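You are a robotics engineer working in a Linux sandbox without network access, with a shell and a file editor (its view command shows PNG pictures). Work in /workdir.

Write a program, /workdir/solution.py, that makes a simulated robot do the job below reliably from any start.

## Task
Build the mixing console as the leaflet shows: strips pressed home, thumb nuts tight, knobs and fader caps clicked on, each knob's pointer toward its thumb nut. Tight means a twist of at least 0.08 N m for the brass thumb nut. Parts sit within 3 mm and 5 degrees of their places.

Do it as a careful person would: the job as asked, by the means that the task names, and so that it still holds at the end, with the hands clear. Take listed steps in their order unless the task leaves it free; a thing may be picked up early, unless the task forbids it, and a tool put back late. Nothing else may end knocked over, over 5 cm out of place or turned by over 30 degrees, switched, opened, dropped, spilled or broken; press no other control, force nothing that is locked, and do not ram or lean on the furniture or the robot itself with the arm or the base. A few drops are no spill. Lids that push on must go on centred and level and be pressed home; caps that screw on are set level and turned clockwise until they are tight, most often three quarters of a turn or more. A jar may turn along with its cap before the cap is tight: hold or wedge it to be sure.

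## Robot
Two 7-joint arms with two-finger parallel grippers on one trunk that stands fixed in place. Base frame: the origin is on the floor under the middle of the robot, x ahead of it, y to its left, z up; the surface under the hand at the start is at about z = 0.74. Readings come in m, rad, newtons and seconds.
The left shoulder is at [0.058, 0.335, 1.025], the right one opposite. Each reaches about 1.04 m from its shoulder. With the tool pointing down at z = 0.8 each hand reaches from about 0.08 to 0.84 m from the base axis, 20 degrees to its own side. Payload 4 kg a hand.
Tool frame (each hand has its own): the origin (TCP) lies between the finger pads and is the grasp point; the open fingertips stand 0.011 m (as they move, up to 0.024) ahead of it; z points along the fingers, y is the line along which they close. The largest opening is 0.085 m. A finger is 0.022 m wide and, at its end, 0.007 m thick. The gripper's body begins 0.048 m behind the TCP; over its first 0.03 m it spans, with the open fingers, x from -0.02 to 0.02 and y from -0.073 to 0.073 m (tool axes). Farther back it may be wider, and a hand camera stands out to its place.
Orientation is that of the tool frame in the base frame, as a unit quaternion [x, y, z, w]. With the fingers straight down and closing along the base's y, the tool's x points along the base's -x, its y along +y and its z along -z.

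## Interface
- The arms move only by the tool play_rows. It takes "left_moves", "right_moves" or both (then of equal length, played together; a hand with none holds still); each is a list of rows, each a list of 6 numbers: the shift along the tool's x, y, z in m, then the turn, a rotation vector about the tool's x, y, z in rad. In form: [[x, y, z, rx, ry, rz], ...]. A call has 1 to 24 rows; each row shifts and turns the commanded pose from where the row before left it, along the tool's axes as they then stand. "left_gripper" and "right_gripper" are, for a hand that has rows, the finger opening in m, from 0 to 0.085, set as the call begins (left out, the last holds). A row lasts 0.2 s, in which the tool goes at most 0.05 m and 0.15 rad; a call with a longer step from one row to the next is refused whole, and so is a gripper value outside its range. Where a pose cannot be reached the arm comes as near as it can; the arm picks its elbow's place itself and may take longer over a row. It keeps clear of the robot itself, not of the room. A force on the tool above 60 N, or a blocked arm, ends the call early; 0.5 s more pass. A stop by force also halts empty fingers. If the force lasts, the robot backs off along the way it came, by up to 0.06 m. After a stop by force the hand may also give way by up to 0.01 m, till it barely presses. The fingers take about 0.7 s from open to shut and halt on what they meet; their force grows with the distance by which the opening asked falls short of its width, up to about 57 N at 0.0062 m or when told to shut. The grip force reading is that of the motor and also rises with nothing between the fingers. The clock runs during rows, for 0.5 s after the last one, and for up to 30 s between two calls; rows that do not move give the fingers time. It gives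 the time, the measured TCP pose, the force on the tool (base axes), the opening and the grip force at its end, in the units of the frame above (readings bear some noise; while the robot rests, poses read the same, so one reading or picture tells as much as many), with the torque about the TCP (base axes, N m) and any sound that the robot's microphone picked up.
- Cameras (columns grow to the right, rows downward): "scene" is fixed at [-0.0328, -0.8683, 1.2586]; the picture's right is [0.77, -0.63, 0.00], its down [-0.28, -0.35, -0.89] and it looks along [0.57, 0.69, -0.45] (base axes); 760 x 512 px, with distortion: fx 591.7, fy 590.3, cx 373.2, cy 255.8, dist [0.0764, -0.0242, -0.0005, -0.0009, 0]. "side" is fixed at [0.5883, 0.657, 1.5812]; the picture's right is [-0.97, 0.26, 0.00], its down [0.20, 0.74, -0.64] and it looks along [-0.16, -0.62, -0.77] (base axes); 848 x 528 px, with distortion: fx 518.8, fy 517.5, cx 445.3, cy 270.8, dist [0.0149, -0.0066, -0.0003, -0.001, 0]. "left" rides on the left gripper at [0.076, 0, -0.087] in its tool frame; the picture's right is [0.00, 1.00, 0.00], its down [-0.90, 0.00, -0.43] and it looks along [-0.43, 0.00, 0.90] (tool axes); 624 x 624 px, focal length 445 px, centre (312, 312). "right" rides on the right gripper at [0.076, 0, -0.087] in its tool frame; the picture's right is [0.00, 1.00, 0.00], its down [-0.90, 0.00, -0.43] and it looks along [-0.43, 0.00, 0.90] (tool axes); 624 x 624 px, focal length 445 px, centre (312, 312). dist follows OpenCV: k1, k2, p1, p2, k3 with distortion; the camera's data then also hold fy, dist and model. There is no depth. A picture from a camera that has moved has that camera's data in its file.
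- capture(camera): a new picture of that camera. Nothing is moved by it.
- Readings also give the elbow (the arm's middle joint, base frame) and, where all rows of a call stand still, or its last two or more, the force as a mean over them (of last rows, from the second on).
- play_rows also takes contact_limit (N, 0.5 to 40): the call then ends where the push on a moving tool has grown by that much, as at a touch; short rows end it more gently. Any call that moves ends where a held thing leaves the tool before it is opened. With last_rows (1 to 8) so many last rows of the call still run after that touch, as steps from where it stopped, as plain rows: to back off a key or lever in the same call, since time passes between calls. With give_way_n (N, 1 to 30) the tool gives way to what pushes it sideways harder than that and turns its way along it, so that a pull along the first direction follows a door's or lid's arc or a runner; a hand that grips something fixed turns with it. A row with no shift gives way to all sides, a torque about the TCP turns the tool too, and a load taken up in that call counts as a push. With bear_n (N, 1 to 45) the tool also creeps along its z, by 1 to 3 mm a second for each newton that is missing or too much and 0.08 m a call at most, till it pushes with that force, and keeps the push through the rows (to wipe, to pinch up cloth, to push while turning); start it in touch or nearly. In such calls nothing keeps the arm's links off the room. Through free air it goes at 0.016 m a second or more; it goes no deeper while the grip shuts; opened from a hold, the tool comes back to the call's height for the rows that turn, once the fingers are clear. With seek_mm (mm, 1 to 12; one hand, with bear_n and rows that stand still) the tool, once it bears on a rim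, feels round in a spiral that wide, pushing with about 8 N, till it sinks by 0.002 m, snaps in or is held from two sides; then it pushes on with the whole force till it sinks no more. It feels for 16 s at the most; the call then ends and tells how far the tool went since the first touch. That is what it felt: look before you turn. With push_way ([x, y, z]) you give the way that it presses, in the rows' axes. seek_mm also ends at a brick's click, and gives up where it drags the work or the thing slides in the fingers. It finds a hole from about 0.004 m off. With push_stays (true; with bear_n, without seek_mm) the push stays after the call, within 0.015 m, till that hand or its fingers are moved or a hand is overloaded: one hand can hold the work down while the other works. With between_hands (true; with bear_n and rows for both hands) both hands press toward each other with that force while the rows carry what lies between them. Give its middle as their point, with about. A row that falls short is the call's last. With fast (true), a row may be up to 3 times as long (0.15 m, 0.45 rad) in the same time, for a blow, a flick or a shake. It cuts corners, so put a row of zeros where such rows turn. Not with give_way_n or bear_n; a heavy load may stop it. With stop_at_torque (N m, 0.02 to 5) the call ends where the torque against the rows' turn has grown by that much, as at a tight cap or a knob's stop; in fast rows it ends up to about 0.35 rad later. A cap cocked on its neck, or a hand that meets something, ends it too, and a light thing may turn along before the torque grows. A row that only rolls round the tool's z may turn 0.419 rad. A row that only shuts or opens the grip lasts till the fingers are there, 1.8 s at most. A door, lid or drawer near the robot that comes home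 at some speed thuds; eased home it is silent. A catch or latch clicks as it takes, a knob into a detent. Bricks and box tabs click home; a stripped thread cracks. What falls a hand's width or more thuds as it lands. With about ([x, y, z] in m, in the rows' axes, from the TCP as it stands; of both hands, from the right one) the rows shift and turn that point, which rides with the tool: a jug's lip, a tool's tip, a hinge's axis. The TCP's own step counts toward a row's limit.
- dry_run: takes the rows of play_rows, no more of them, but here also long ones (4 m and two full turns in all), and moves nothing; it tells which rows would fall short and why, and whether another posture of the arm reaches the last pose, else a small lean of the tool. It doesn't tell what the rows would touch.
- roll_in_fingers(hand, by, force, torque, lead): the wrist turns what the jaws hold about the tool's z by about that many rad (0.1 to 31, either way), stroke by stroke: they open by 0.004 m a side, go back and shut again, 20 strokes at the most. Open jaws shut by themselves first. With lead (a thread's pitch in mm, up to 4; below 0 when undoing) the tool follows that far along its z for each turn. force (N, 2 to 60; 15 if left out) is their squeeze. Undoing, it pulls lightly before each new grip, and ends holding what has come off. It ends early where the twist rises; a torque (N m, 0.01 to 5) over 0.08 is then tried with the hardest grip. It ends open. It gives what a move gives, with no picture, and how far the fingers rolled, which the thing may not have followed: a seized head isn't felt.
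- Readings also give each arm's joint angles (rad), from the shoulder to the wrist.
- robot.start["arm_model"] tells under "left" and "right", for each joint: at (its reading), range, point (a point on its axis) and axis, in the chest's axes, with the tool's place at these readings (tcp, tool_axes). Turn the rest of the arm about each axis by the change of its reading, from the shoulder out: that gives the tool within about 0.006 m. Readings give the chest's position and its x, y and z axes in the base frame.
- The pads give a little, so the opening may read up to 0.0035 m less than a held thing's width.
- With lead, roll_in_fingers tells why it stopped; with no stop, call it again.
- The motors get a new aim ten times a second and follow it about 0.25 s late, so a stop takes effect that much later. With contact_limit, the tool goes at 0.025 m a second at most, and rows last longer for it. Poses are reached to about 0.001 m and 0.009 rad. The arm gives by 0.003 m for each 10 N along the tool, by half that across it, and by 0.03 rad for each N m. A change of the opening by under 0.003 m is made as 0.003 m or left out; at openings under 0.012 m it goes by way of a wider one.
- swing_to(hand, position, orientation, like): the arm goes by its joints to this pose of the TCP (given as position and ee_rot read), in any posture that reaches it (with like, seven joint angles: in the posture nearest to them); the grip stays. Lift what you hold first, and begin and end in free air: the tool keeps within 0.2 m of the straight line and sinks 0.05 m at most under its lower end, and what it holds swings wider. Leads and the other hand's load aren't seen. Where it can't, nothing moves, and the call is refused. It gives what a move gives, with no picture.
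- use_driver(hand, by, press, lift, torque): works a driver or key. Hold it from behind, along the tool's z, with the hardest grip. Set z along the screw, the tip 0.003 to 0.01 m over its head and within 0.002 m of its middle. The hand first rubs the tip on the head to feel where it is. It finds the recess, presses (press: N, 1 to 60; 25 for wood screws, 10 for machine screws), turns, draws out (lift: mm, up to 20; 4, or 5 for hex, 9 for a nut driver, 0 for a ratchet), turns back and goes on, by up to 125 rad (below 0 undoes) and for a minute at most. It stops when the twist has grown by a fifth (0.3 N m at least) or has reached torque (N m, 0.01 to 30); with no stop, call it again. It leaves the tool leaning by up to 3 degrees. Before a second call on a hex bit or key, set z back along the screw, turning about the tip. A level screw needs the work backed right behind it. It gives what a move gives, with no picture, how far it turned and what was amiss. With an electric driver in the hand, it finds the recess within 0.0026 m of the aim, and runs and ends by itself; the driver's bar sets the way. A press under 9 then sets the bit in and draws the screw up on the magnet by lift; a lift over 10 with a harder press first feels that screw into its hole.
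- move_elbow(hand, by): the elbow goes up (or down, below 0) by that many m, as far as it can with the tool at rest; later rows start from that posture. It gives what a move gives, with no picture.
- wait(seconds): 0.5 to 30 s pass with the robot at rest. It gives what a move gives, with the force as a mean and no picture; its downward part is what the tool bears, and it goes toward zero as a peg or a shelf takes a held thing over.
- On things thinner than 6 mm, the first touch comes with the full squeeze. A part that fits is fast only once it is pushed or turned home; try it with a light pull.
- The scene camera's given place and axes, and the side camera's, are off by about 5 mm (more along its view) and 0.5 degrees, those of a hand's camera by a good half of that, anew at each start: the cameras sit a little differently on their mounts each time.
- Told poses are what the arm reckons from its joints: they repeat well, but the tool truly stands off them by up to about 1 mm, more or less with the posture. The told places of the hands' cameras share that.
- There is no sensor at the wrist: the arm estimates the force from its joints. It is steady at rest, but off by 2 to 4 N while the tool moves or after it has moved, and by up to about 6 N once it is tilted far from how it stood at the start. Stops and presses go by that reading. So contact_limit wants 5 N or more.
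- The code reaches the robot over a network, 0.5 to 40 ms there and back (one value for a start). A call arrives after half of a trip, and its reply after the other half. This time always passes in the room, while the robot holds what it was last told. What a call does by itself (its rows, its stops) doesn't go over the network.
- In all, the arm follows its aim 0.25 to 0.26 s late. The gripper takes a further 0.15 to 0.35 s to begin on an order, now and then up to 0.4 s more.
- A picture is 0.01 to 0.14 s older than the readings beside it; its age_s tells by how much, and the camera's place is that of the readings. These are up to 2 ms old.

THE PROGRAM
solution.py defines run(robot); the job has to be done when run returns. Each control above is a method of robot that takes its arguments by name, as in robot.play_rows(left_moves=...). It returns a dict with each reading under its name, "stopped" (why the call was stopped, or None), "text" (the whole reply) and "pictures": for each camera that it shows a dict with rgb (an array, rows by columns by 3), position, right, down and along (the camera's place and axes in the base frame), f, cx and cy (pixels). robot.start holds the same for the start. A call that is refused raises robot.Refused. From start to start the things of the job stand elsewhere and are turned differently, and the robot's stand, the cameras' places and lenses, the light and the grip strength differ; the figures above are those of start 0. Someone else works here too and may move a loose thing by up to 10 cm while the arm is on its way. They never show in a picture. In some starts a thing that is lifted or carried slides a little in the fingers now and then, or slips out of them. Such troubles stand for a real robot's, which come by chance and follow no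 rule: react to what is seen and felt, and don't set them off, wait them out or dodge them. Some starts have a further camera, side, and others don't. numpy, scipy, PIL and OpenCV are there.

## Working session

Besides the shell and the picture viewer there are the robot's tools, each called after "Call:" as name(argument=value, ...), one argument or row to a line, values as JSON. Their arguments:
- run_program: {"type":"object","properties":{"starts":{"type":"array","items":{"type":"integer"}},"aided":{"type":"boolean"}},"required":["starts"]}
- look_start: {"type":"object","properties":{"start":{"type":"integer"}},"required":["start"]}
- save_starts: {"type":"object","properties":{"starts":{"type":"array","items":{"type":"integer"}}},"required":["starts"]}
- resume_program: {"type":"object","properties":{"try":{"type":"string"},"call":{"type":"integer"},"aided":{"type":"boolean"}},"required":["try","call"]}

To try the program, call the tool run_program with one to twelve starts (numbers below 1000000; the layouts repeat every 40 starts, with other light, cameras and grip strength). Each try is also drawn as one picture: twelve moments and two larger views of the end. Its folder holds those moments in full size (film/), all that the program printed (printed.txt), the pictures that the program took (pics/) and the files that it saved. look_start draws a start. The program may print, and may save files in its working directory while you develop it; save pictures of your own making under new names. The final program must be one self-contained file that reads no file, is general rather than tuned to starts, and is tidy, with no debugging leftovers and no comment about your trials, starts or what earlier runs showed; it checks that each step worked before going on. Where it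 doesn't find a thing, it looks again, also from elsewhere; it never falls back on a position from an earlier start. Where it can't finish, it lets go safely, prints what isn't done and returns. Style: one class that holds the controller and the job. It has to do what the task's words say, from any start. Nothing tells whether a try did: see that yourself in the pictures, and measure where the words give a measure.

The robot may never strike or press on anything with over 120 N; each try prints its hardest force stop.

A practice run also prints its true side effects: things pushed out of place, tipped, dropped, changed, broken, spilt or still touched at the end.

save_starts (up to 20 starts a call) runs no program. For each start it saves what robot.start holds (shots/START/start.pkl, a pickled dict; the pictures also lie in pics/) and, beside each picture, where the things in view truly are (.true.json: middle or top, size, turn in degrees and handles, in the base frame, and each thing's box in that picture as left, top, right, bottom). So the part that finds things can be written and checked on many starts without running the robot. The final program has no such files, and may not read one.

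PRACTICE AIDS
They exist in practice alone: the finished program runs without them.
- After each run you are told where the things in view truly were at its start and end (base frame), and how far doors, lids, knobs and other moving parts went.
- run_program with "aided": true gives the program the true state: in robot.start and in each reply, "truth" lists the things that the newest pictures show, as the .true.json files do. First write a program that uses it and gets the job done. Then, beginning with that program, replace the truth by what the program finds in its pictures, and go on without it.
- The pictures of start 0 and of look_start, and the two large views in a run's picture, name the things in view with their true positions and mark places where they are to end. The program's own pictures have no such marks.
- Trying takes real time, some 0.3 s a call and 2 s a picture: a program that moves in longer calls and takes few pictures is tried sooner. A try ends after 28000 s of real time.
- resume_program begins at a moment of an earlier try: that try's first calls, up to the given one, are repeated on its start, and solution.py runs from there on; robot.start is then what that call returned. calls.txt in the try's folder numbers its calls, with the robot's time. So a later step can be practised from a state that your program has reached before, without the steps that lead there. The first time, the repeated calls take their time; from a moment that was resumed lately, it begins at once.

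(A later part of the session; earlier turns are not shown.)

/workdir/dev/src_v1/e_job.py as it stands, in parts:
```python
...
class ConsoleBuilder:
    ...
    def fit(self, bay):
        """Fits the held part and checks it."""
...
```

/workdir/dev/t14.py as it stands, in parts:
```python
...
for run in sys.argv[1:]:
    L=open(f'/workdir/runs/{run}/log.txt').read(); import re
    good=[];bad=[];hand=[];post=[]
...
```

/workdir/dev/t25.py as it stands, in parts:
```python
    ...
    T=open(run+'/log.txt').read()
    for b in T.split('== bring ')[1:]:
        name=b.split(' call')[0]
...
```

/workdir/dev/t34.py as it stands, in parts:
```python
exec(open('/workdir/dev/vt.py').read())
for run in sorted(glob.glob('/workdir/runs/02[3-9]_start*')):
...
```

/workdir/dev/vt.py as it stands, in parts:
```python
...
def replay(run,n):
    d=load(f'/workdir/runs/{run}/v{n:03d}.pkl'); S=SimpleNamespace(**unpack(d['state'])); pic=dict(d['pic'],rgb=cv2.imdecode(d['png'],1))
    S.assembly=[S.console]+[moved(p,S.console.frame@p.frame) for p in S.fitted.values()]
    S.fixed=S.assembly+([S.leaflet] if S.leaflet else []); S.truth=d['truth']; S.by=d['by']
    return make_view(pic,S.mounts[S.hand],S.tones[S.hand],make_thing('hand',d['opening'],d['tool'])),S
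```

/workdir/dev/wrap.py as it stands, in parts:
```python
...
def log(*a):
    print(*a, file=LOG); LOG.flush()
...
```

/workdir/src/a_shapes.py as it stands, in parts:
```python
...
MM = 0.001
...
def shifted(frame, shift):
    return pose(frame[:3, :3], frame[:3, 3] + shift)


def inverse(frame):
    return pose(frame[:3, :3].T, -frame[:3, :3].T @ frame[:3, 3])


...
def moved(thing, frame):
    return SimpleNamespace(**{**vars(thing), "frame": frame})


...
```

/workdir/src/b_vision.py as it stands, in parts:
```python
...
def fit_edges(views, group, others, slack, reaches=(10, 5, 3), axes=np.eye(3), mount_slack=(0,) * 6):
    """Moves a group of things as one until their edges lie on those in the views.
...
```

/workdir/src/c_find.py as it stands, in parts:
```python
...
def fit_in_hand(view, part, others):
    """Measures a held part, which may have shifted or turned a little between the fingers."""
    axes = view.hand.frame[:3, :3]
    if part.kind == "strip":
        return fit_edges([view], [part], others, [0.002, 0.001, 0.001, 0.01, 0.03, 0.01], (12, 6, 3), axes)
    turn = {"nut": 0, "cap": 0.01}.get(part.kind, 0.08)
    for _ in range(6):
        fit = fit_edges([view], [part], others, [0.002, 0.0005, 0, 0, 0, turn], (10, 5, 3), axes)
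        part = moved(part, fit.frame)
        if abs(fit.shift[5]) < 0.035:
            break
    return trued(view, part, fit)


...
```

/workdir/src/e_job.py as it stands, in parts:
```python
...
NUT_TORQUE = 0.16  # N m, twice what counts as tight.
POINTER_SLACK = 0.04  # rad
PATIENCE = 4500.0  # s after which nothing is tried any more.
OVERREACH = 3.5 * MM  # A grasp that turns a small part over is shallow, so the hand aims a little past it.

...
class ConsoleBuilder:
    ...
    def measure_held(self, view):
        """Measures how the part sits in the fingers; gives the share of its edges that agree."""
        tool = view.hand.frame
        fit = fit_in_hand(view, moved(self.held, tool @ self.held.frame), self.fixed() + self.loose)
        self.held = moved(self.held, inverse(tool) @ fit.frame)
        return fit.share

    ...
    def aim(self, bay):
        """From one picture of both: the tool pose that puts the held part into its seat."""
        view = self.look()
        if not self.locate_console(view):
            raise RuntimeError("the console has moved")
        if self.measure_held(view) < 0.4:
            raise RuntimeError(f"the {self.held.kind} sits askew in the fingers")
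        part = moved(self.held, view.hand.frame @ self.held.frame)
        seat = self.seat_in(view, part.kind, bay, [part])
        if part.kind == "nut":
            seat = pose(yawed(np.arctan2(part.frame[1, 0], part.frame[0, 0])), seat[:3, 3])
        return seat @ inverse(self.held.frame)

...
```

```bash
cd /workdir && cat > dev/t30.py <<'EOF'
exec(open('/workdir/dev/vt.py').read())
import re,os
def multi(view, part, others):
    axes = view.hand.frame[:3, :3]
    fits=[]
    for slide in (0,-0.005,0.005,-0.01,0.01):
        f=fit_edges([view],[moved(part,shifted(part.frame,slide*axes[:,0]))],others,[0.002, 0.001, 0.001, 0.01, 0.03, 0.01], (12, 6, 3), axes)
        fits.append(f)
    return fits
for run in sys.argv[1:]:
    run=os.path.basename(run.rstrip('/'))
    T=open(f'/workdir/runs/{run}/log.txt').read()
    for b in T.split('== bring ')[1:]:
        if not b.startswith('strip'): continue
        ns=re.findall(r'PIC v(\d+) aim',b)
        if not ns: continue
        view,S=replay(run,int(ns[0]))
        tool=view.hand.frame; part=moved(S.held,tool@S.held.frame); others=S.fixed+S.loose
        t=time.time(); fits=multi(view,part,others); dt=time.time()-t
        print(run,ns[0],len(ns),' | '.join('%.1f %d %.2f'%((inverse(tool)@f.frame)[0,3]*1000-S.held.frame[0,3]*1000,f.count,f.share) for f in fits),'%.1fs'%dt)
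EOF
python3 dev/t30.py runs/033_start*
```

```text
033_start1094 018 1 -0.6 143 0.99 | -0.7 142 0.99 | 0.5 142 0.96 | -6.9 120 0.88 | 9.3 124 0.75 0.4s
033_start1094 021 1 -0.6 199 0.99 | -5.8 175 0.91 | 0.1 198 0.97 | -9.0 169 0.91 | 9.4 184 0.81 0.5s
033_start1094 024 1 -0.5 197 0.98 | -0.6 196 0.99 | 6.4 180 0.83 | -6.3 173 0.93 | 9.4 184 0.83 0.5s
033_start1094 029 1 0.4 195 0.98 | 0.3 196 0.99 | 0.5 195 0.98 | -9.6 159 0.90 | 12.7 190 0.79 0.5s
033_start1140 020 1 -0.3 141 0.98 | -0.4 140 0.97 | 0.3 139 0.97 | -9.0 115 0.87 | 9.5 126 0.81 0.4s
033_start1140 023 1 -0.8 201 0.99 | -0.8 201 0.99 | -0.0 198 0.97 | -10.2 164 0.90 | 9.2 180 0.78 0.4s
033_start1140 030 1 0.4 198 0.96 | -4.7 177 0.90 | 0.4 199 0.97 | -8.1 170 0.91 | 10.0 190 0.81 0.5s
033_start1140 035 1 0.1 197 0.98 | -0.7 193 0.97 | 0.2 198 0.99 | -11.6 149 0.87 | 9.9 192 0.86 0.5s
033_start1183 022 1 -1.0 137 0.98 | -1.0 137 0.98 | 0.2 136 0.96 | -9.9 113 0.86 | 12.9 119 0.74 0.4s
033_start1183 025 1 -0.3 199 0.99 | -0.3 199 0.99 | 0.4 198 0.97 | -9.8 161 0.90 | 13.1 178 0.77 0.4s
033_start1183 030 1 -0.3 201 0.99 | -0.3 201 0.99 | 0.4 202 0.97 | -6.3 177 0.91 | 9.5 188 0.81 0.5s
033_start1183 033 1 0.1 196 0.98 | 0.1 196 0.98 | 0.2 195 0.97 | -9.7 160 0.90 | 10.1 188 0.83 0.5s
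033_start1289 016 1 -0.3 135 0.98 | -0.3 135 0.98 | 1.1 136 0.94 | -8.9 110 0.85 | 10.5 119 0.73 0.4s
033_start1289 019 1 -0.7 202 1.00 | -0.7 201 0.99 | -0.6 201 0.99 | -7.2 173 0.94 | 9.6 186 0.80 0.4s
033_start1289 022 1 0.9 193 0.94 | -4.9 165 0.89 | 1.0 199 0.96 | -9.8 155 0.88 | 10.4 175 0.75 0.5s
033_start1289 025 1 0.2 189 0.95 | 0.1 188 0.95 | 0.2 189 0.95 | -11.4 147 0.88 | 13.0 183 0.80 0.5s
033_start2009 016 1 -0.4 138 1.00 | -0.5 138 1.00 | 0.2 132 0.96 | -10.1 109 0.88 | 9.2 123 0.76 0.4s
033_start2009 019 1 -1.3 199 0.98 | -1.4 199 0.98 | -0.2 197 0.96 | -10.0 167 0.88 | 9.3 177 0.76 0.5s
033_start2009 022 1 -0.4 202 0.97 | -0.5 200 0.97 | 0.2 197 0.96 | -9.8 168 0.87 | 13.2 183 0.78 0.5s
033_start2009 025 1 0.0 197 0.98 | -0.4 191 0.96 | 0.1 194 0.97 | -11.1 154 0.91 | 9.7 188 0.79 0.5s
033_start2023 018 1 -0.8 132 0.95 | -0.9 134 0.96 | 0.3 129 0.92 | -10.0 107 0.86 | 13.0 114 0.69 0.4s
033_start2023 021 1 -0.7 196 0.98 | -0.7 195 0.98 | 0.1 193 0.97 | -9.9 162 0.91 | 12.7 174 0.75 0.5s
033_start2023 026 1 0.2 193 0.94 | 0.1 194 0.96 | 0.8 195 0.96 | -9.9 162 0.88 | 9.8 182 0.81 0.5s
033_start2023 029 1 -1.5 189 0.97 | -1.5 190 0.98 | -0.7 190 0.97 | -6.7 166 0.92 | 8.9 183 0.80 0.5s
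033_start2035 020 1 -0.2 133 0.99 | -0.2 133 0.99 | 1.7 125 0.89 | -11.9 108 0.88 | 9.4 126 0.78 0.4s
033_start2035 023 1 -0.6 192 0.96 | -0.6 192 0.96 | 0.5 191 0.94 | -10.1 159 0.88 | 9.2 177 0.77 0.4s
033_start2035 026 1 -0.2 195 0.97 | -0.3 194 0.97 | 0.4 196 0.97 | -10.1 160 0.89 | 9.4 185 0.80 0.5s
033_start2035 029 1 0.2 195 0.99 | -4.0 166 0.90 | 0.7 193 0.98 | -9.7 153 0.89 | 14.2 186 0.81 0.5s
033_start237 018 1 0.1 136 0.98 | -0.3 133 0.97 | 0.9 136 0.96 | -8.4 116 0.89 | 9.9 131 0.80 0.4s
033_start237 021 1 -0.8 206 0.99 | -0.8 209 0.99 | 0.2 207 0.96 | -10.8 163 0.91 | 11.9 180 0.74 0.5s
033_start237 026 1 0.6 206 0.95 | 0.6 208 0.95 | 1.5 210 0.94 | -9.8 176 0.89 | 14.1 188 0.77 0.5s
033_start237 031 1 0.4 215 0.97 | 0.3 214 0.97 | 0.4 217 0.98 | -9.5 179 0.87 | 12.1 204 0.80 0.5s
```

```bash
cd /workdir && python3 - <<'EOF'
p='src/c_find.py'; s=open(p).read()
old='''        return fit_edges([view], [part], others, [0.002, 0.001, 0.001, 0.01, 0.03, 0.01], (12, 6, 3), axes)
'''
new='''        fits = [fit_edges([view], [moved(part, shifted(part.frame, slide * MM * axes[:, 0]))], others,
                          [0.002, 0.001, 0.001, 0.01, 0.03, 0.01], (12, 6, 3), axes) for slide in (0, -5, 5, -10, 10)]
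        return max(fits, key=lambda fit: fit.share + 0.025 * (fit is fits[0]))
'''
assert old in s; s=s.replace(old,new).replace('''which may have shifted or turned a little between the fingers''','''which may have slid or turned a little between the fingers''')
open(p,'w').write(s)
p='src/e_job.py'; s=open(p).read()
old='''        if self.measure_held(view) < 0.4:
'''
new='''        if self.measure_held(view) < 0.4 or self.held.frame[2, 2] > -np.cos(MOST_TILT):
'''
assert old in s; s=s.replace(old,new)
old='''POINTER_SLACK = 0.04  # rad
'''
new='''POINTER_SLACK = 0.04  # rad
MOST_TILT = 0.2  # rad by which a part that is to be fitted may have tipped between the fingers.
'''
assert old in s; s=s.replace(old,new)
open(p,'w').write(s)
EOF
cat > dev/t31.py <<'EOF'
exec(open('/workdir/dev/vt.py').read())
import re,os
for run in sys.argv[1:]:
    run=os.path.basename(run.rstrip('/'))
    T=open(f'/workdir/runs/{run}/log.txt').read()
    for b in T.split('== bring ')[1:]:
        if not b.startswith('strip'): continue
        ns=re.findall(r'PIC v(\d+) (aim|set_down)',b)
        for n,by in ns[:2]:
            view,S=replay(run,int(n))
            tool=view.hand.frame; part=moved(S.held,tool@S.held.frame); others=S.fixed+S.loose
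            axes=tool[:3,:3]
            ref=fit_edges([view], [part], others, [0.002, 0.001, 0.001, 0.01, 0.03, 0.01], (12, 6, 3), axes)
            out=[]
            for off in (0,-12,-7,7,12):
                q=moved(part,shifted(part.frame,off*MM*axes[:,0]))
                for k in range(1 if off==0 else 2):
                    f=fit_in_hand(view,q,others); q=moved(q,f.frame)
                out.append('%5.1f'%(np.linalg.norm(f.frame[:3,3]-ref.frame[:3,3])*1000))
            print(run,n,by,'%.2f'%ref.share,*out,flush=True)
EOF
(python3 dev/t31.py runs/033_start1* > /tmp/a.txt &  python3 dev/t31.py runs/033_start2* > /tmp/b.txt; wait); cat /tmp/a.txt /tmp/b.txt
```

```text
033_start1094 018 aim 0.99   0.0   0.0   0.0   0.0   0.0
033_start1094 021 aim 0.99   0.0   0.1   0.1   0.1   0.1
033_start1094 024 aim 0.98   0.0   0.0   0.0   0.0   0.0
033_start1094 027 set_down 0.87   0.0   0.1   0.1   0.2   0.2
033_start1094 029 aim 0.98   0.0   0.1   0.1   0.1   0.1
033_start1140 018 set_down 0.64   0.0   0.6   0.4   0.3   0.3
033_start1140 020 aim 0.98   0.0   0.0   0.0   0.0   0.0
033_start1140 023 aim 0.99   0.0   0.0   0.0   0.0   0.0
033_start1140 026 set_down 0.47   4.7  22.4  22.4   0.2   0.7
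033_start1140 028 set_down 0.48   0.0   1.3   1.3   1.2   0.2
033_start1140 033 set_down 0.99   0.0   0.1   0.1   0.0   0.0
033_start1140 035 aim 0.98   0.0   0.0   0.0   0.0   0.0
033_start1183 022 aim 0.98   0.0   0.1   0.1   0.1   0.1
033_start1183 025 aim 0.99   0.0   0.1   0.1   0.1   0.1
033_start1183 028 set_down 0.99   0.0   0.0   0.0   0.1   0.1
033_start1183 030 aim 0.99   0.0   0.0   0.0   0.0   0.0
033_start1183 033 aim 0.98   0.0   0.0   0.0   0.0   0.0
033_start1289 016 aim 0.98   0.0   0.1   0.1   0.1   0.1
033_start1289 019 aim 1.00   0.0   0.0   0.0   0.0   0.0
033_start1289 022 aim 0.94   0.0   0.0   0.0   0.0   0.0
033_start1289 025 aim 0.95   0.0   0.0   0.0   0.0   0.0
033_start2009 016 aim 1.00   0.0   0.0   0.0   0.0   0.0
033_start2009 019 aim 0.98   0.0   0.0   0.0   0.0   0.0
033_start2009 022 aim 0.97   0.0   0.0   0.0   0.0   0.0
033_start2009 025 aim 0.98   0.0   0.0   0.0   0.0   0.0
033_start2023 018 aim 0.95   0.0   0.1   0.1   0.1   0.1
033_start2023 021 aim 0.98   0.0   0.0   0.0   0.0   0.0
033_start2023 024 set_down 0.98   0.0   0.1   0.1   0.1   0.1
033_start2023 026 aim 0.94   0.0   0.1   0.1   0.1   0.1
033_start2023 029 aim 0.97   0.0   0.0   0.0   0.0   0.0
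033_start2035 018 set_down 0.70   0.0   0.6   0.6   0.9   0.9
033_start2035 020 aim 0.99   0.0   0.1   0.1   0.1   0.1
033_start2035 023 aim 0.96   0.0   0.1   0.1   0.1   0.1
033_start2035 026 aim 0.97   0.0   0.0   0.0   0.0   0.0
033_start2035 029 aim 0.99   0.0   0.0   0.0   0.0   0.0
033_start237 018 aim 0.98   0.0   0.0   0.0   0.0   0.0
033_start237 021 aim 0.99   0.0   0.2   0.2   0.2   0.2
033_start237 024 set_down 0.49   0.0   0.2   0.1   0.2   0.2
033_start237 026 aim 0.95   0.0   0.3   0.3   0.3   0.3
033_start237 029 set_down 0.97   0.0   0.0   0.0   0.0   0.0
033_start237 031 aim 0.97   0.0   0.2   0.2   0.2   0.2
```

```bash
cd /workdir && python3 - <<'EOF'
p='src/c_find.py'; s=open(p).read()
old='''        return max(fits, key=lambda fit: fit.share + 0.025 * (fit is fits[0]))
'''
new='''        best = max(fits, key=lambda fit: fit.share)
        return best if best.share > max(0.85, fits[0].share + 0.025) else fits[0]
'''
assert old in s; s=s.replace(old,new)
open(p,'w').write(s)
EOF
python3 dev/t31.py runs/033_start1140 runs/033_start237; python3 dev/build.py; awk 'length>120' solution.py | wc -l; python3 -m pyflakes solution.py 2>&1 | head; cat src/a_shapes.py
```

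```text
033_start1140 018 set_down 0.64   0.0  10.0   8.6   5.5  12.9
033_start1140 020 aim 0.98   0.0   0.0   0.0   0.0   0.0
033_start1140 023 aim 0.99   0.0   0.0   0.0   0.0   0.0
033_start1140 026 set_down 0.47   0.0  11.7   7.4   7.8  13.8
033_start1140 028 set_down 0.48   0.0   1.1   1.5   2.7   9.6
033_start1140 033 set_down 0.99   0.0   0.1   0.1   0.0   0.0
033_start1140 035 aim 0.98   0.0   0.0   0.0   0.0   0.0
033_start237 018 aim 0.98   0.0   0.0   0.0   0.0   0.0
033_start237 021 aim 0.99   0.0   0.2   0.2   0.2   0.2
033_start237 024 set_down 0.49   0.0  13.1   0.1   0.2   0.2
033_start237 026 aim 0.95   0.0   0.3   0.3   0.3   0.3
033_start237 029 set_down 0.97   0.0   0.0   0.0   0.0   0.0
033_start237 031 aim 0.97   0.0   0.2   0.2   0.2   0.2
2024 lines
0
python3.13: No module named pyflakes
"""Builds the mixing console: strips, thumb nuts, large knobs, small knobs, fader caps.

Every thing is a small set of boxes and cylinders.  These shapes serve to find the things in
the hand cameras' pictures, to measure their poses from their edges, and to keep the hands clear.
"""
from functools import lru_cache, reduce
from itertools import combinations, islice, product
from types import SimpleNamespace

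import cv2
import numpy as np
from scipy.ndimage import maximum_filter1d
from scipy.signal import detrend
from scipy.spatial.transform import Rotation
from scipy.stats import theilslopes

MM = 0.001
TABLE_Z = 0.74
UP = np.array([0.0, 0.0, 1.0])
HANDS = ("left", "right")

TABLE, RED, YELLOW, GREEN, BLUE, GREY, WOOD, DARK, BLACK, WHITE, BRASS, STEEL, MIRROR, PAPER, HAND = range(15)
COLOURS = {RED: "red", YELLOW: "yellow", GREEN: "green", BLUE: "blue"}
# Brightness, red/green and blue/green of each paint, as logarithms relative to the table top.
TONES = np.array([
    [0.0, 0.0, 0.0], [-0.7, 0.9, 0.15], [-0.2, 0.0, -0.7], [-0.7, -0.68, -0.17], [-0.7, -0.5, 0.7],
    [-0.1, -0.12, 0.27], [-0.7, 0.2, 0.05], [-1.0, -0.12, 0.27], [-1.7, -0.1, 0.25],
    [0.1, -0.12, 0.25], [-0.3, 0.15, -0.75], [-0.3, -0.1, 0.22], [-0.4, -0.05, 0.1],
    [0.1, -0.12, 0.25], [-1.7, -0.1, 0.25]])

# The console's frame: x across the bays, y toward the studs.  A strip's frame has the same axes.
BAY_X = {RED: -90.0, YELLOW: -48.0, GREEN: -6.0, BLUE: 36.0}
STRIP_Y, STRIP_Z, TAB_Y = 9.25, 10.0, -23.0
PLATE_TOP = 43.2
DECK_Z = TABLE_Z + (STRIP_Z + PLATE_TOP) * MM
STRIP_LIE = np.radians(84)
STEPS = ("strip", "nut", "large knob", "small knob", "cap")
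SEATS = list(product(STEPS, COLOURS))
# Per small part: its place along the strip, the height of its underside there, its width, its height.
PARTS = {
    "nut": SimpleNamespace(y=76.0, z=43.3, width=20.4, height=15.0),
    "large knob": SimpleNamespace(y=41.2, z=45.0, width=22.0, height=17.8),
    "small knob": SimpleNamespace(y=9.0, z=45.0, width=16.0, height=17.8),
    "cap": SimpleNamespace(y=-67.0, z=44.5, width=14.0, height=15.8),
}
LEAFLET_WIDTH, LEAFLET_LEAN = 0.42, 0.44


# Poses and shapes

def rotation(vector):
    return cv2.Rodrigues(np.array(vector, float))[0]


def rotation_vector(matrix):
    return Rotation.from_matrix(matrix).as_rotvec()


def yawed(angle):
    return rotation(UP * angle)


def unit(vector):
    return vector / np.maximum(np.linalg.norm(vector, axis=-1, keepdims=True), 1e-12)


def wrapped(angle):
    return (angle + np.pi) % (2 * np.pi) - np.pi


def pose(axes=np.eye(3), origin=(0.0, 0.0, 0.0)):
    matrix = np.eye(4)
    matrix[:3, :3], matrix[:3, 3] = axes, origin
    return matrix


def shifted(frame, shift):
    return pose(frame[:3, :3], frame[:3, 3] + shift)


def inverse(frame):
    return pose(frame[:3, :3].T, -frame[:3, :3].T @ frame[:3, 3])


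def apply(frame, points):
    return points @ frame[:3, :3].T + frame[:3, 3]


def box(x, y, z, paint, is_round=False):
    """A solid from its ranges in mm: centre, half sizes, whether it is round about z, paint."""
    ranges = np.array([x, y, z], float) * MM
    return [*ranges.mean(1), *np.ptp(ranges, axis=1) / 2, is_round, paint]


def around(middle, size):
    return middle - size / 2, middle + size / 2


def disc(x, y, diameter, z, paint):
    return box(around(x, diameter), around(y, diameter), z, paint, True)


def console_solids():
    solids = [box((-112, 112), (-101, 101.7), (0, 49.9), DARK), box((58.1, 112), (-81.1, 99.7), (50, 53), GREY),
              box((-126, -112), (-104, 104.5), (0, 57), WOOD), box((112, 126), (-104, 104.5), (0, 57), WOOD)]
    for y in (40.3, 76.4):
        solids += [box((62, 108), around(y, 29.8), (53, 55.1), BLACK),
                   box((64.7, 105.2), around(y, 24.4), (55.1, 55.3), WHITE)]
    for colour, x in BAY_X.items():
        solids += [box(around(x, 35.1), (-71.75, 59.75), (49.9, 50), BLACK),
                   box(around(x, 36.3), (-98.9, -84.55), (50, 50.5), colour),
                   disc(x, STRIP_Y + PARTS["nut"].y, 5.8, (50, 63), STEEL)]
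    return solids


def strip_solids(colour):
    solids = [box(around(0, 33), (-79.4, 48.6), (0, 40.4), MIRROR),
              box(around(0, 41.1), (-90, 90), (40.4, PLATE_TOP), GREY),
              box((-20.65, -15.45), (-90.15, 60.2), (PLATE_TOP, PLATE_TOP + 0.2), colour),
              box((15.45, 20.65), (-90.15, 60.2), (PLATE_TOP, PLATE_TOP + 0.2), colour),
              box(around(0, 6.4), around(TAB_Y, 23), (PLATE_TOP, 64.7), colour),
              box(around(0, 2.3), (-85, -41), (PLATE_TOP, PLATE_TOP + 0.2), BLACK),
              box(around(0, 7.8), around(PARTS["cap"].y, 13.9), (PLATE_TOP, 44.6), BLACK),
              box(around(0, 3), around(PARTS["cap"].y, 8), (44.6, 53), MIRROR)]
    return solids + [disc(0, PARTS[kind].y, 6, (PLATE_TOP, 55), MIRROR) for kind in ("large knob", "small knob")]


def part_solids(kind, colour):
    width, top = PARTS[kind].width, PARTS[kind].height
    if kind == "nut":
        return [disc(0, 0, width, (2.6, top - 0.3), BRASS), disc(0, 0, 14, (0, 2.6), BRASS),
                disc(0, 0, 6.2, (-0.05, top), BLACK)]
    mark = BLACK if colour == YELLOW else WHITE
    if kind == "cap":
        return [box(around(0, width), around(0, 23.8), (0, top), colour),
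                box(around(0, 12.4), around(0, 2), (top, top + 0.2), mark),
                box(around(0, 3.6), around(0, 8.6), (-0.05, 0), BLACK)]
    return [disc(0, 0, width, (0, top - 1.2), colour), disc(0, 0, width - 0.8, (top - 1.2, top), colour),
            box(around(0, 2), (0.8, width / 2 - 0.6), (top, top + 0.4), mark), disc(0, 0, 6.2, (-0.05, 0), BLACK)]


def leaflet_solids():
    """The board, and in steps the stand behind it."""
    return [box(around(0, LEAFLET_WIDTH / MM), (38 * step, 38 * step + 38), (18 * step, 297 - 32 * step), PAPER)
            for step in range(6)]


def tip_reach(opening):
    """How far the fingertips stand ahead of the tool's origin."""
    return (np.sqrt(57.15 ** 2 - (opening / MM / 2 - 5.8) ** 2) - 32.8) * MM


def hand_solids(opening):
    tip, inner = tip_reach(opening) / MM, opening / MM / 2
    solids = [box((-20, 20), around(0, max(132, 2 * inner + 62)), (-78, -48), HAND),
              disc(0, 0, 92, (-150, -68), HAND), disc(0, 0, 100, (-310, -150), HAND),
              disc(0, 0, 160, (-235, -165), HAND), box((30, 98), (-23, 23), (-125, -87), HAND)]
    for low, high, thick, half in ((0, 6, 8.5, 11), (6, 20, 12.5, 11), (20, 37, 17, 13.5),
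                                   (37, 48, 31, 13.5), (48, tip + 48, 33, 19.5)):
        solids += [box((-half, half), (side * inner, side * (inner + thick)), (tip - high, tip - low), HAND)
                   for side in (-1, 1)]
    return solids


def outline_samples(solids, spacing):
    """Points on the solids' rims and edges, with the edges' directions."""
    points, tangents = [], []
    for solid in solids:
        centre, half = solid[:3], solid[3:6]
        levels = (-1, 1) if half[2] > 0.75 * MM else (1,)
        if solid[6]:
            angles = np.linspace(0, 2 * np.pi, max(12, int(2 * np.pi * half[0] / spacing)), endpoint=False)
            cos, sin, one = np.cos(angles), np.sin(angles), np.ones_like(angles)
            points += [centre + half * np.c_[cos, sin, level * one] for level in levels]
            tangents += [np.c_[-sin, cos, 0 * one]] * len(levels)
            continue
        for axis in range(3 if len(levels) == 2 else 2):
            count = max(1, int(2 * half[axis] / spacing))
            run = np.outer((np.arange(count) + 0.5) * 2 / count - 1, np.eye(3)[axis])
            for signs in product((-1, 1), (-1, 1) if axis == 2 else levels):
                points.append(centre + half * (run + np.insert(signs, axis, 0)))
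                tangents.append(np.tile(np.eye(3)[axis], (count, 1)))
    return np.vstack(points), np.vstack(tangents)


def surface_samples(solids):
    """Points all over the solids' surfaces, closer together on thin solids."""
    points = []
    for solid in solids:
        half = solid[3:6]
        spacing = np.clip(np.sort(half)[1] * 0.6, 5 * MM, 18 * MM)
        grid = np.array(list(product(*(np.linspace(-1, 1, int(np.ceil(2 * h / spacing)) + 1) for h in half))))
        grid = grid[np.abs(grid).max(1) > 0.999]
        if solid[6]:
            grid[:, :2] = unit(grid[:, :2]) * np.abs(grid[:, :2]).max(1, keepdims=True)
        points.append(solid[:3] + half * grid)
    return np.vstack(points)


@lru_cache(maxsize=None)
def shape(kind, variant=None):
    """The shape of a kind of thing; the variant is its colour, or a hand's opening."""
    builders = {"console": console_solids, "leaflet": leaflet_solids,
                "strip": lambda: strip_solids(variant), "hand": lambda: hand_solids(variant)}
    solids = np.array(builders[kind]() if kind in builders else part_solids(kind, variant), float)
    low, high = (solids[:, :3] - solids[:, 3:6]).min(0), (solids[:, :3] + solids[:, 3:6]).max(0)
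    edges, tangents = outline_samples(solids, np.clip(np.max(high - low) / 65, 0.8 * MM, 5 * MM))
    return SimpleNamespace(solids=solids, centre=(low + high) / 2, half=(high - low) / 2, edges=edges,
                           tangents=tangents, corners=np.array(list(product(*zip(low, high)))),
                           surface=surface_samples(solids[solids[:, 5] > 0.5 * MM]))


def seat_of(kind, bay):
    """Where a part of this bay belongs, in the console's frame."""
    y, z = (0, 0) if kind == "strip" else (PARTS[kind].y, PARTS[kind].z)
    return pose(origin=np.array([BAY_X[bay], STRIP_Y + y, STRIP_Z + z]) * MM)


def make_thing(kind, colour, frame):
    return SimpleNamespace(kind=kind, colour=colour, frame=frame, shape=shape(kind, colour), sure=True, doubt=0.0)


def moved(thing, frame):
    return SimpleNamespace(**{**vars(thing), "frame": frame})


def hue(kind, colour):
    """The colour by which a kind of part shows in the pictures."""
    return YELLOW if kind == "nut" else colour


def middle(thing):
    return apply(thing.frame, thing.shape.centre)


def turned(thing, turn, pivot, shift=0):
    """A thing after a turn (a rotation vector) about a point, and a shift."""
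    return moved(thing, pose(rotation(turn), pivot - rotation(turn) @ pivot + shift) @ thing.frame)


def handle(thing):
    """The point that the fingers go for: a strip's tab, or a small part's middle."""
    return apply(thing.frame, np.array([0, TAB_Y, 54]) * MM) if thing.kind == "strip" else middle(thing)


def undersides(kind):
    """The directions in a part's frame that may point down when it rests, the upright one first."""
    if kind == "strip":
        return [rotation([0, lie, 0]) @ -UP for lie in (0, STRIP_LIE, -STRIP_LIE)]
    return [-UP, *np.eye(3)[0 if kind == "cap" else 1:]]


def lying_on(underside):
    """The least turn that makes a direction point down."""
    return rotation(unit(np.cross(UP, underside) + [1e-9, 0, 0]) * np.arccos(np.clip(-underside[2], -1, 1)))


def is_upright(thing):
    return thing.frame[2, 2] > 0.98


def clearance(thing):
    """How high a thing's lowest point is over the table."""
    return apply(thing.frame, thing.shape.surface)[:, 2].min() - TABLE_Z


def resting(kind, colour, axes, place, level=TABLE_Z):
    """A thing with these axes that rests on a level surface with its middle over the place."""
    form = shape(kind, colour)
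    origin = np.r_[place[:2] - axes[:2] @ form.centre, level - np.min(form.surface @ axes[2])]
    return make_thing(kind, colour, pose(axes, origin))


def ray_lengths(origin, rays, centres, halves, rounds):
    """How far each ray goes until it enters each solid; infinite where it misses."""
    offset = origin - centres
    slope = 1 / np.where(np.abs(rays) < 1e-9, 1e-9, rays)[:, None]
    mid, span = -offset * slope, halves * np.abs(slope)
    enter, leave = (mid - span).max(2), (mid + span).min(2)
    if np.any(rounds):
        flat, off = rays[:, :2], offset[rounds, :2]
        square = np.maximum((flat ** 2).sum(1, keepdims=True), 1e-12)
        closest = -(flat @ off.T) / square
        chord = closest ** 2 - ((off ** 2).sum(1) - halves[rounds, 0] ** 2) / square
        root = np.sqrt(np.abs(chord)) * np.sign(chord)
        enter[:, rounds] = np.maximum(enter[:, rounds], closest - root)
        leave[:, rounds] = np.minimum(leave[:, rounds], closest + root)
    return np.where((enter <= leave) & (enter > 0), enter, np.inf)


def cast(eye, rays, things):
    """For each ray: its length to the first hit, the paint there, and which thing it is (-1: table)."""
    length = np.where(rays[:, 2] < -1e-3, (TABLE_Z - 0.5 * MM - eye[2]) / np.minimum(rays[:, 2], -1e-3), 9.0)
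    paint, owner = np.full(len(rays), TABLE), np.full(len(rays), -1)
    for index, thing in enumerate(things):
        form, axes = thing.shape, thing.frame[:3, :3]
        origin, local = (eye - thing.frame[:3, 3]) @ axes, rays @ axes
        toward = form.centre - origin
        near = np.flatnonzero(toward @ toward - np.maximum(local @ toward, 0) ** 2 <= form.half @ form.half)
        if len(near):
            solids = form.solids
            lengths = ray_lengths(origin, local[near], solids[:, :3], solids[:, 3:6], solids[:, 6] > 0)
            first, shortest = lengths.argmin(1), lengths.min(1)
            closer = shortest < length[near]
            hit = near[closer]
            length[hit], paint[hit], owner[hit] = shortest[closer], solids[first[closer], 7], index
    return length, paint, owner


def distance_to(points, things, limit=0.03):
    """The least distance of any of the points from the things, or the limit if that is less."""
    least = limit
    for thing in things:
        form = thing.shape
        local = (points - thing.frame[:3, 3]) @ thing.frame[:3, :3]
        local = local[(np.abs(local - form.centre) < form.half + max(least, 0)).all(1)]
        if len(local):
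            solids = form.solids
            offset = np.abs(local[:, None] - solids[:, :3])
            rounds = solids[:, 6] > 0
            offset[:, rounds, 0], offset[:, rounds, 1] = np.hypot(offset[:, rounds, 0], offset[:, rounds, 1]), 0
            gap = offset - solids[:, 3:6]
            least = min(least, np.min(np.linalg.norm(np.maximum(gap, 0), axis=2) + np.minimum(gap.max(2), 0)))
    return least
```

```bash
cd /workdir && cp solution.py dev/solution_034.py && grep -n -i "pickle\|open(\|log(\|truth\|debug\|TODO" solution.py
```

```text
336:    logs = np.log(rgb + 10.0)
```

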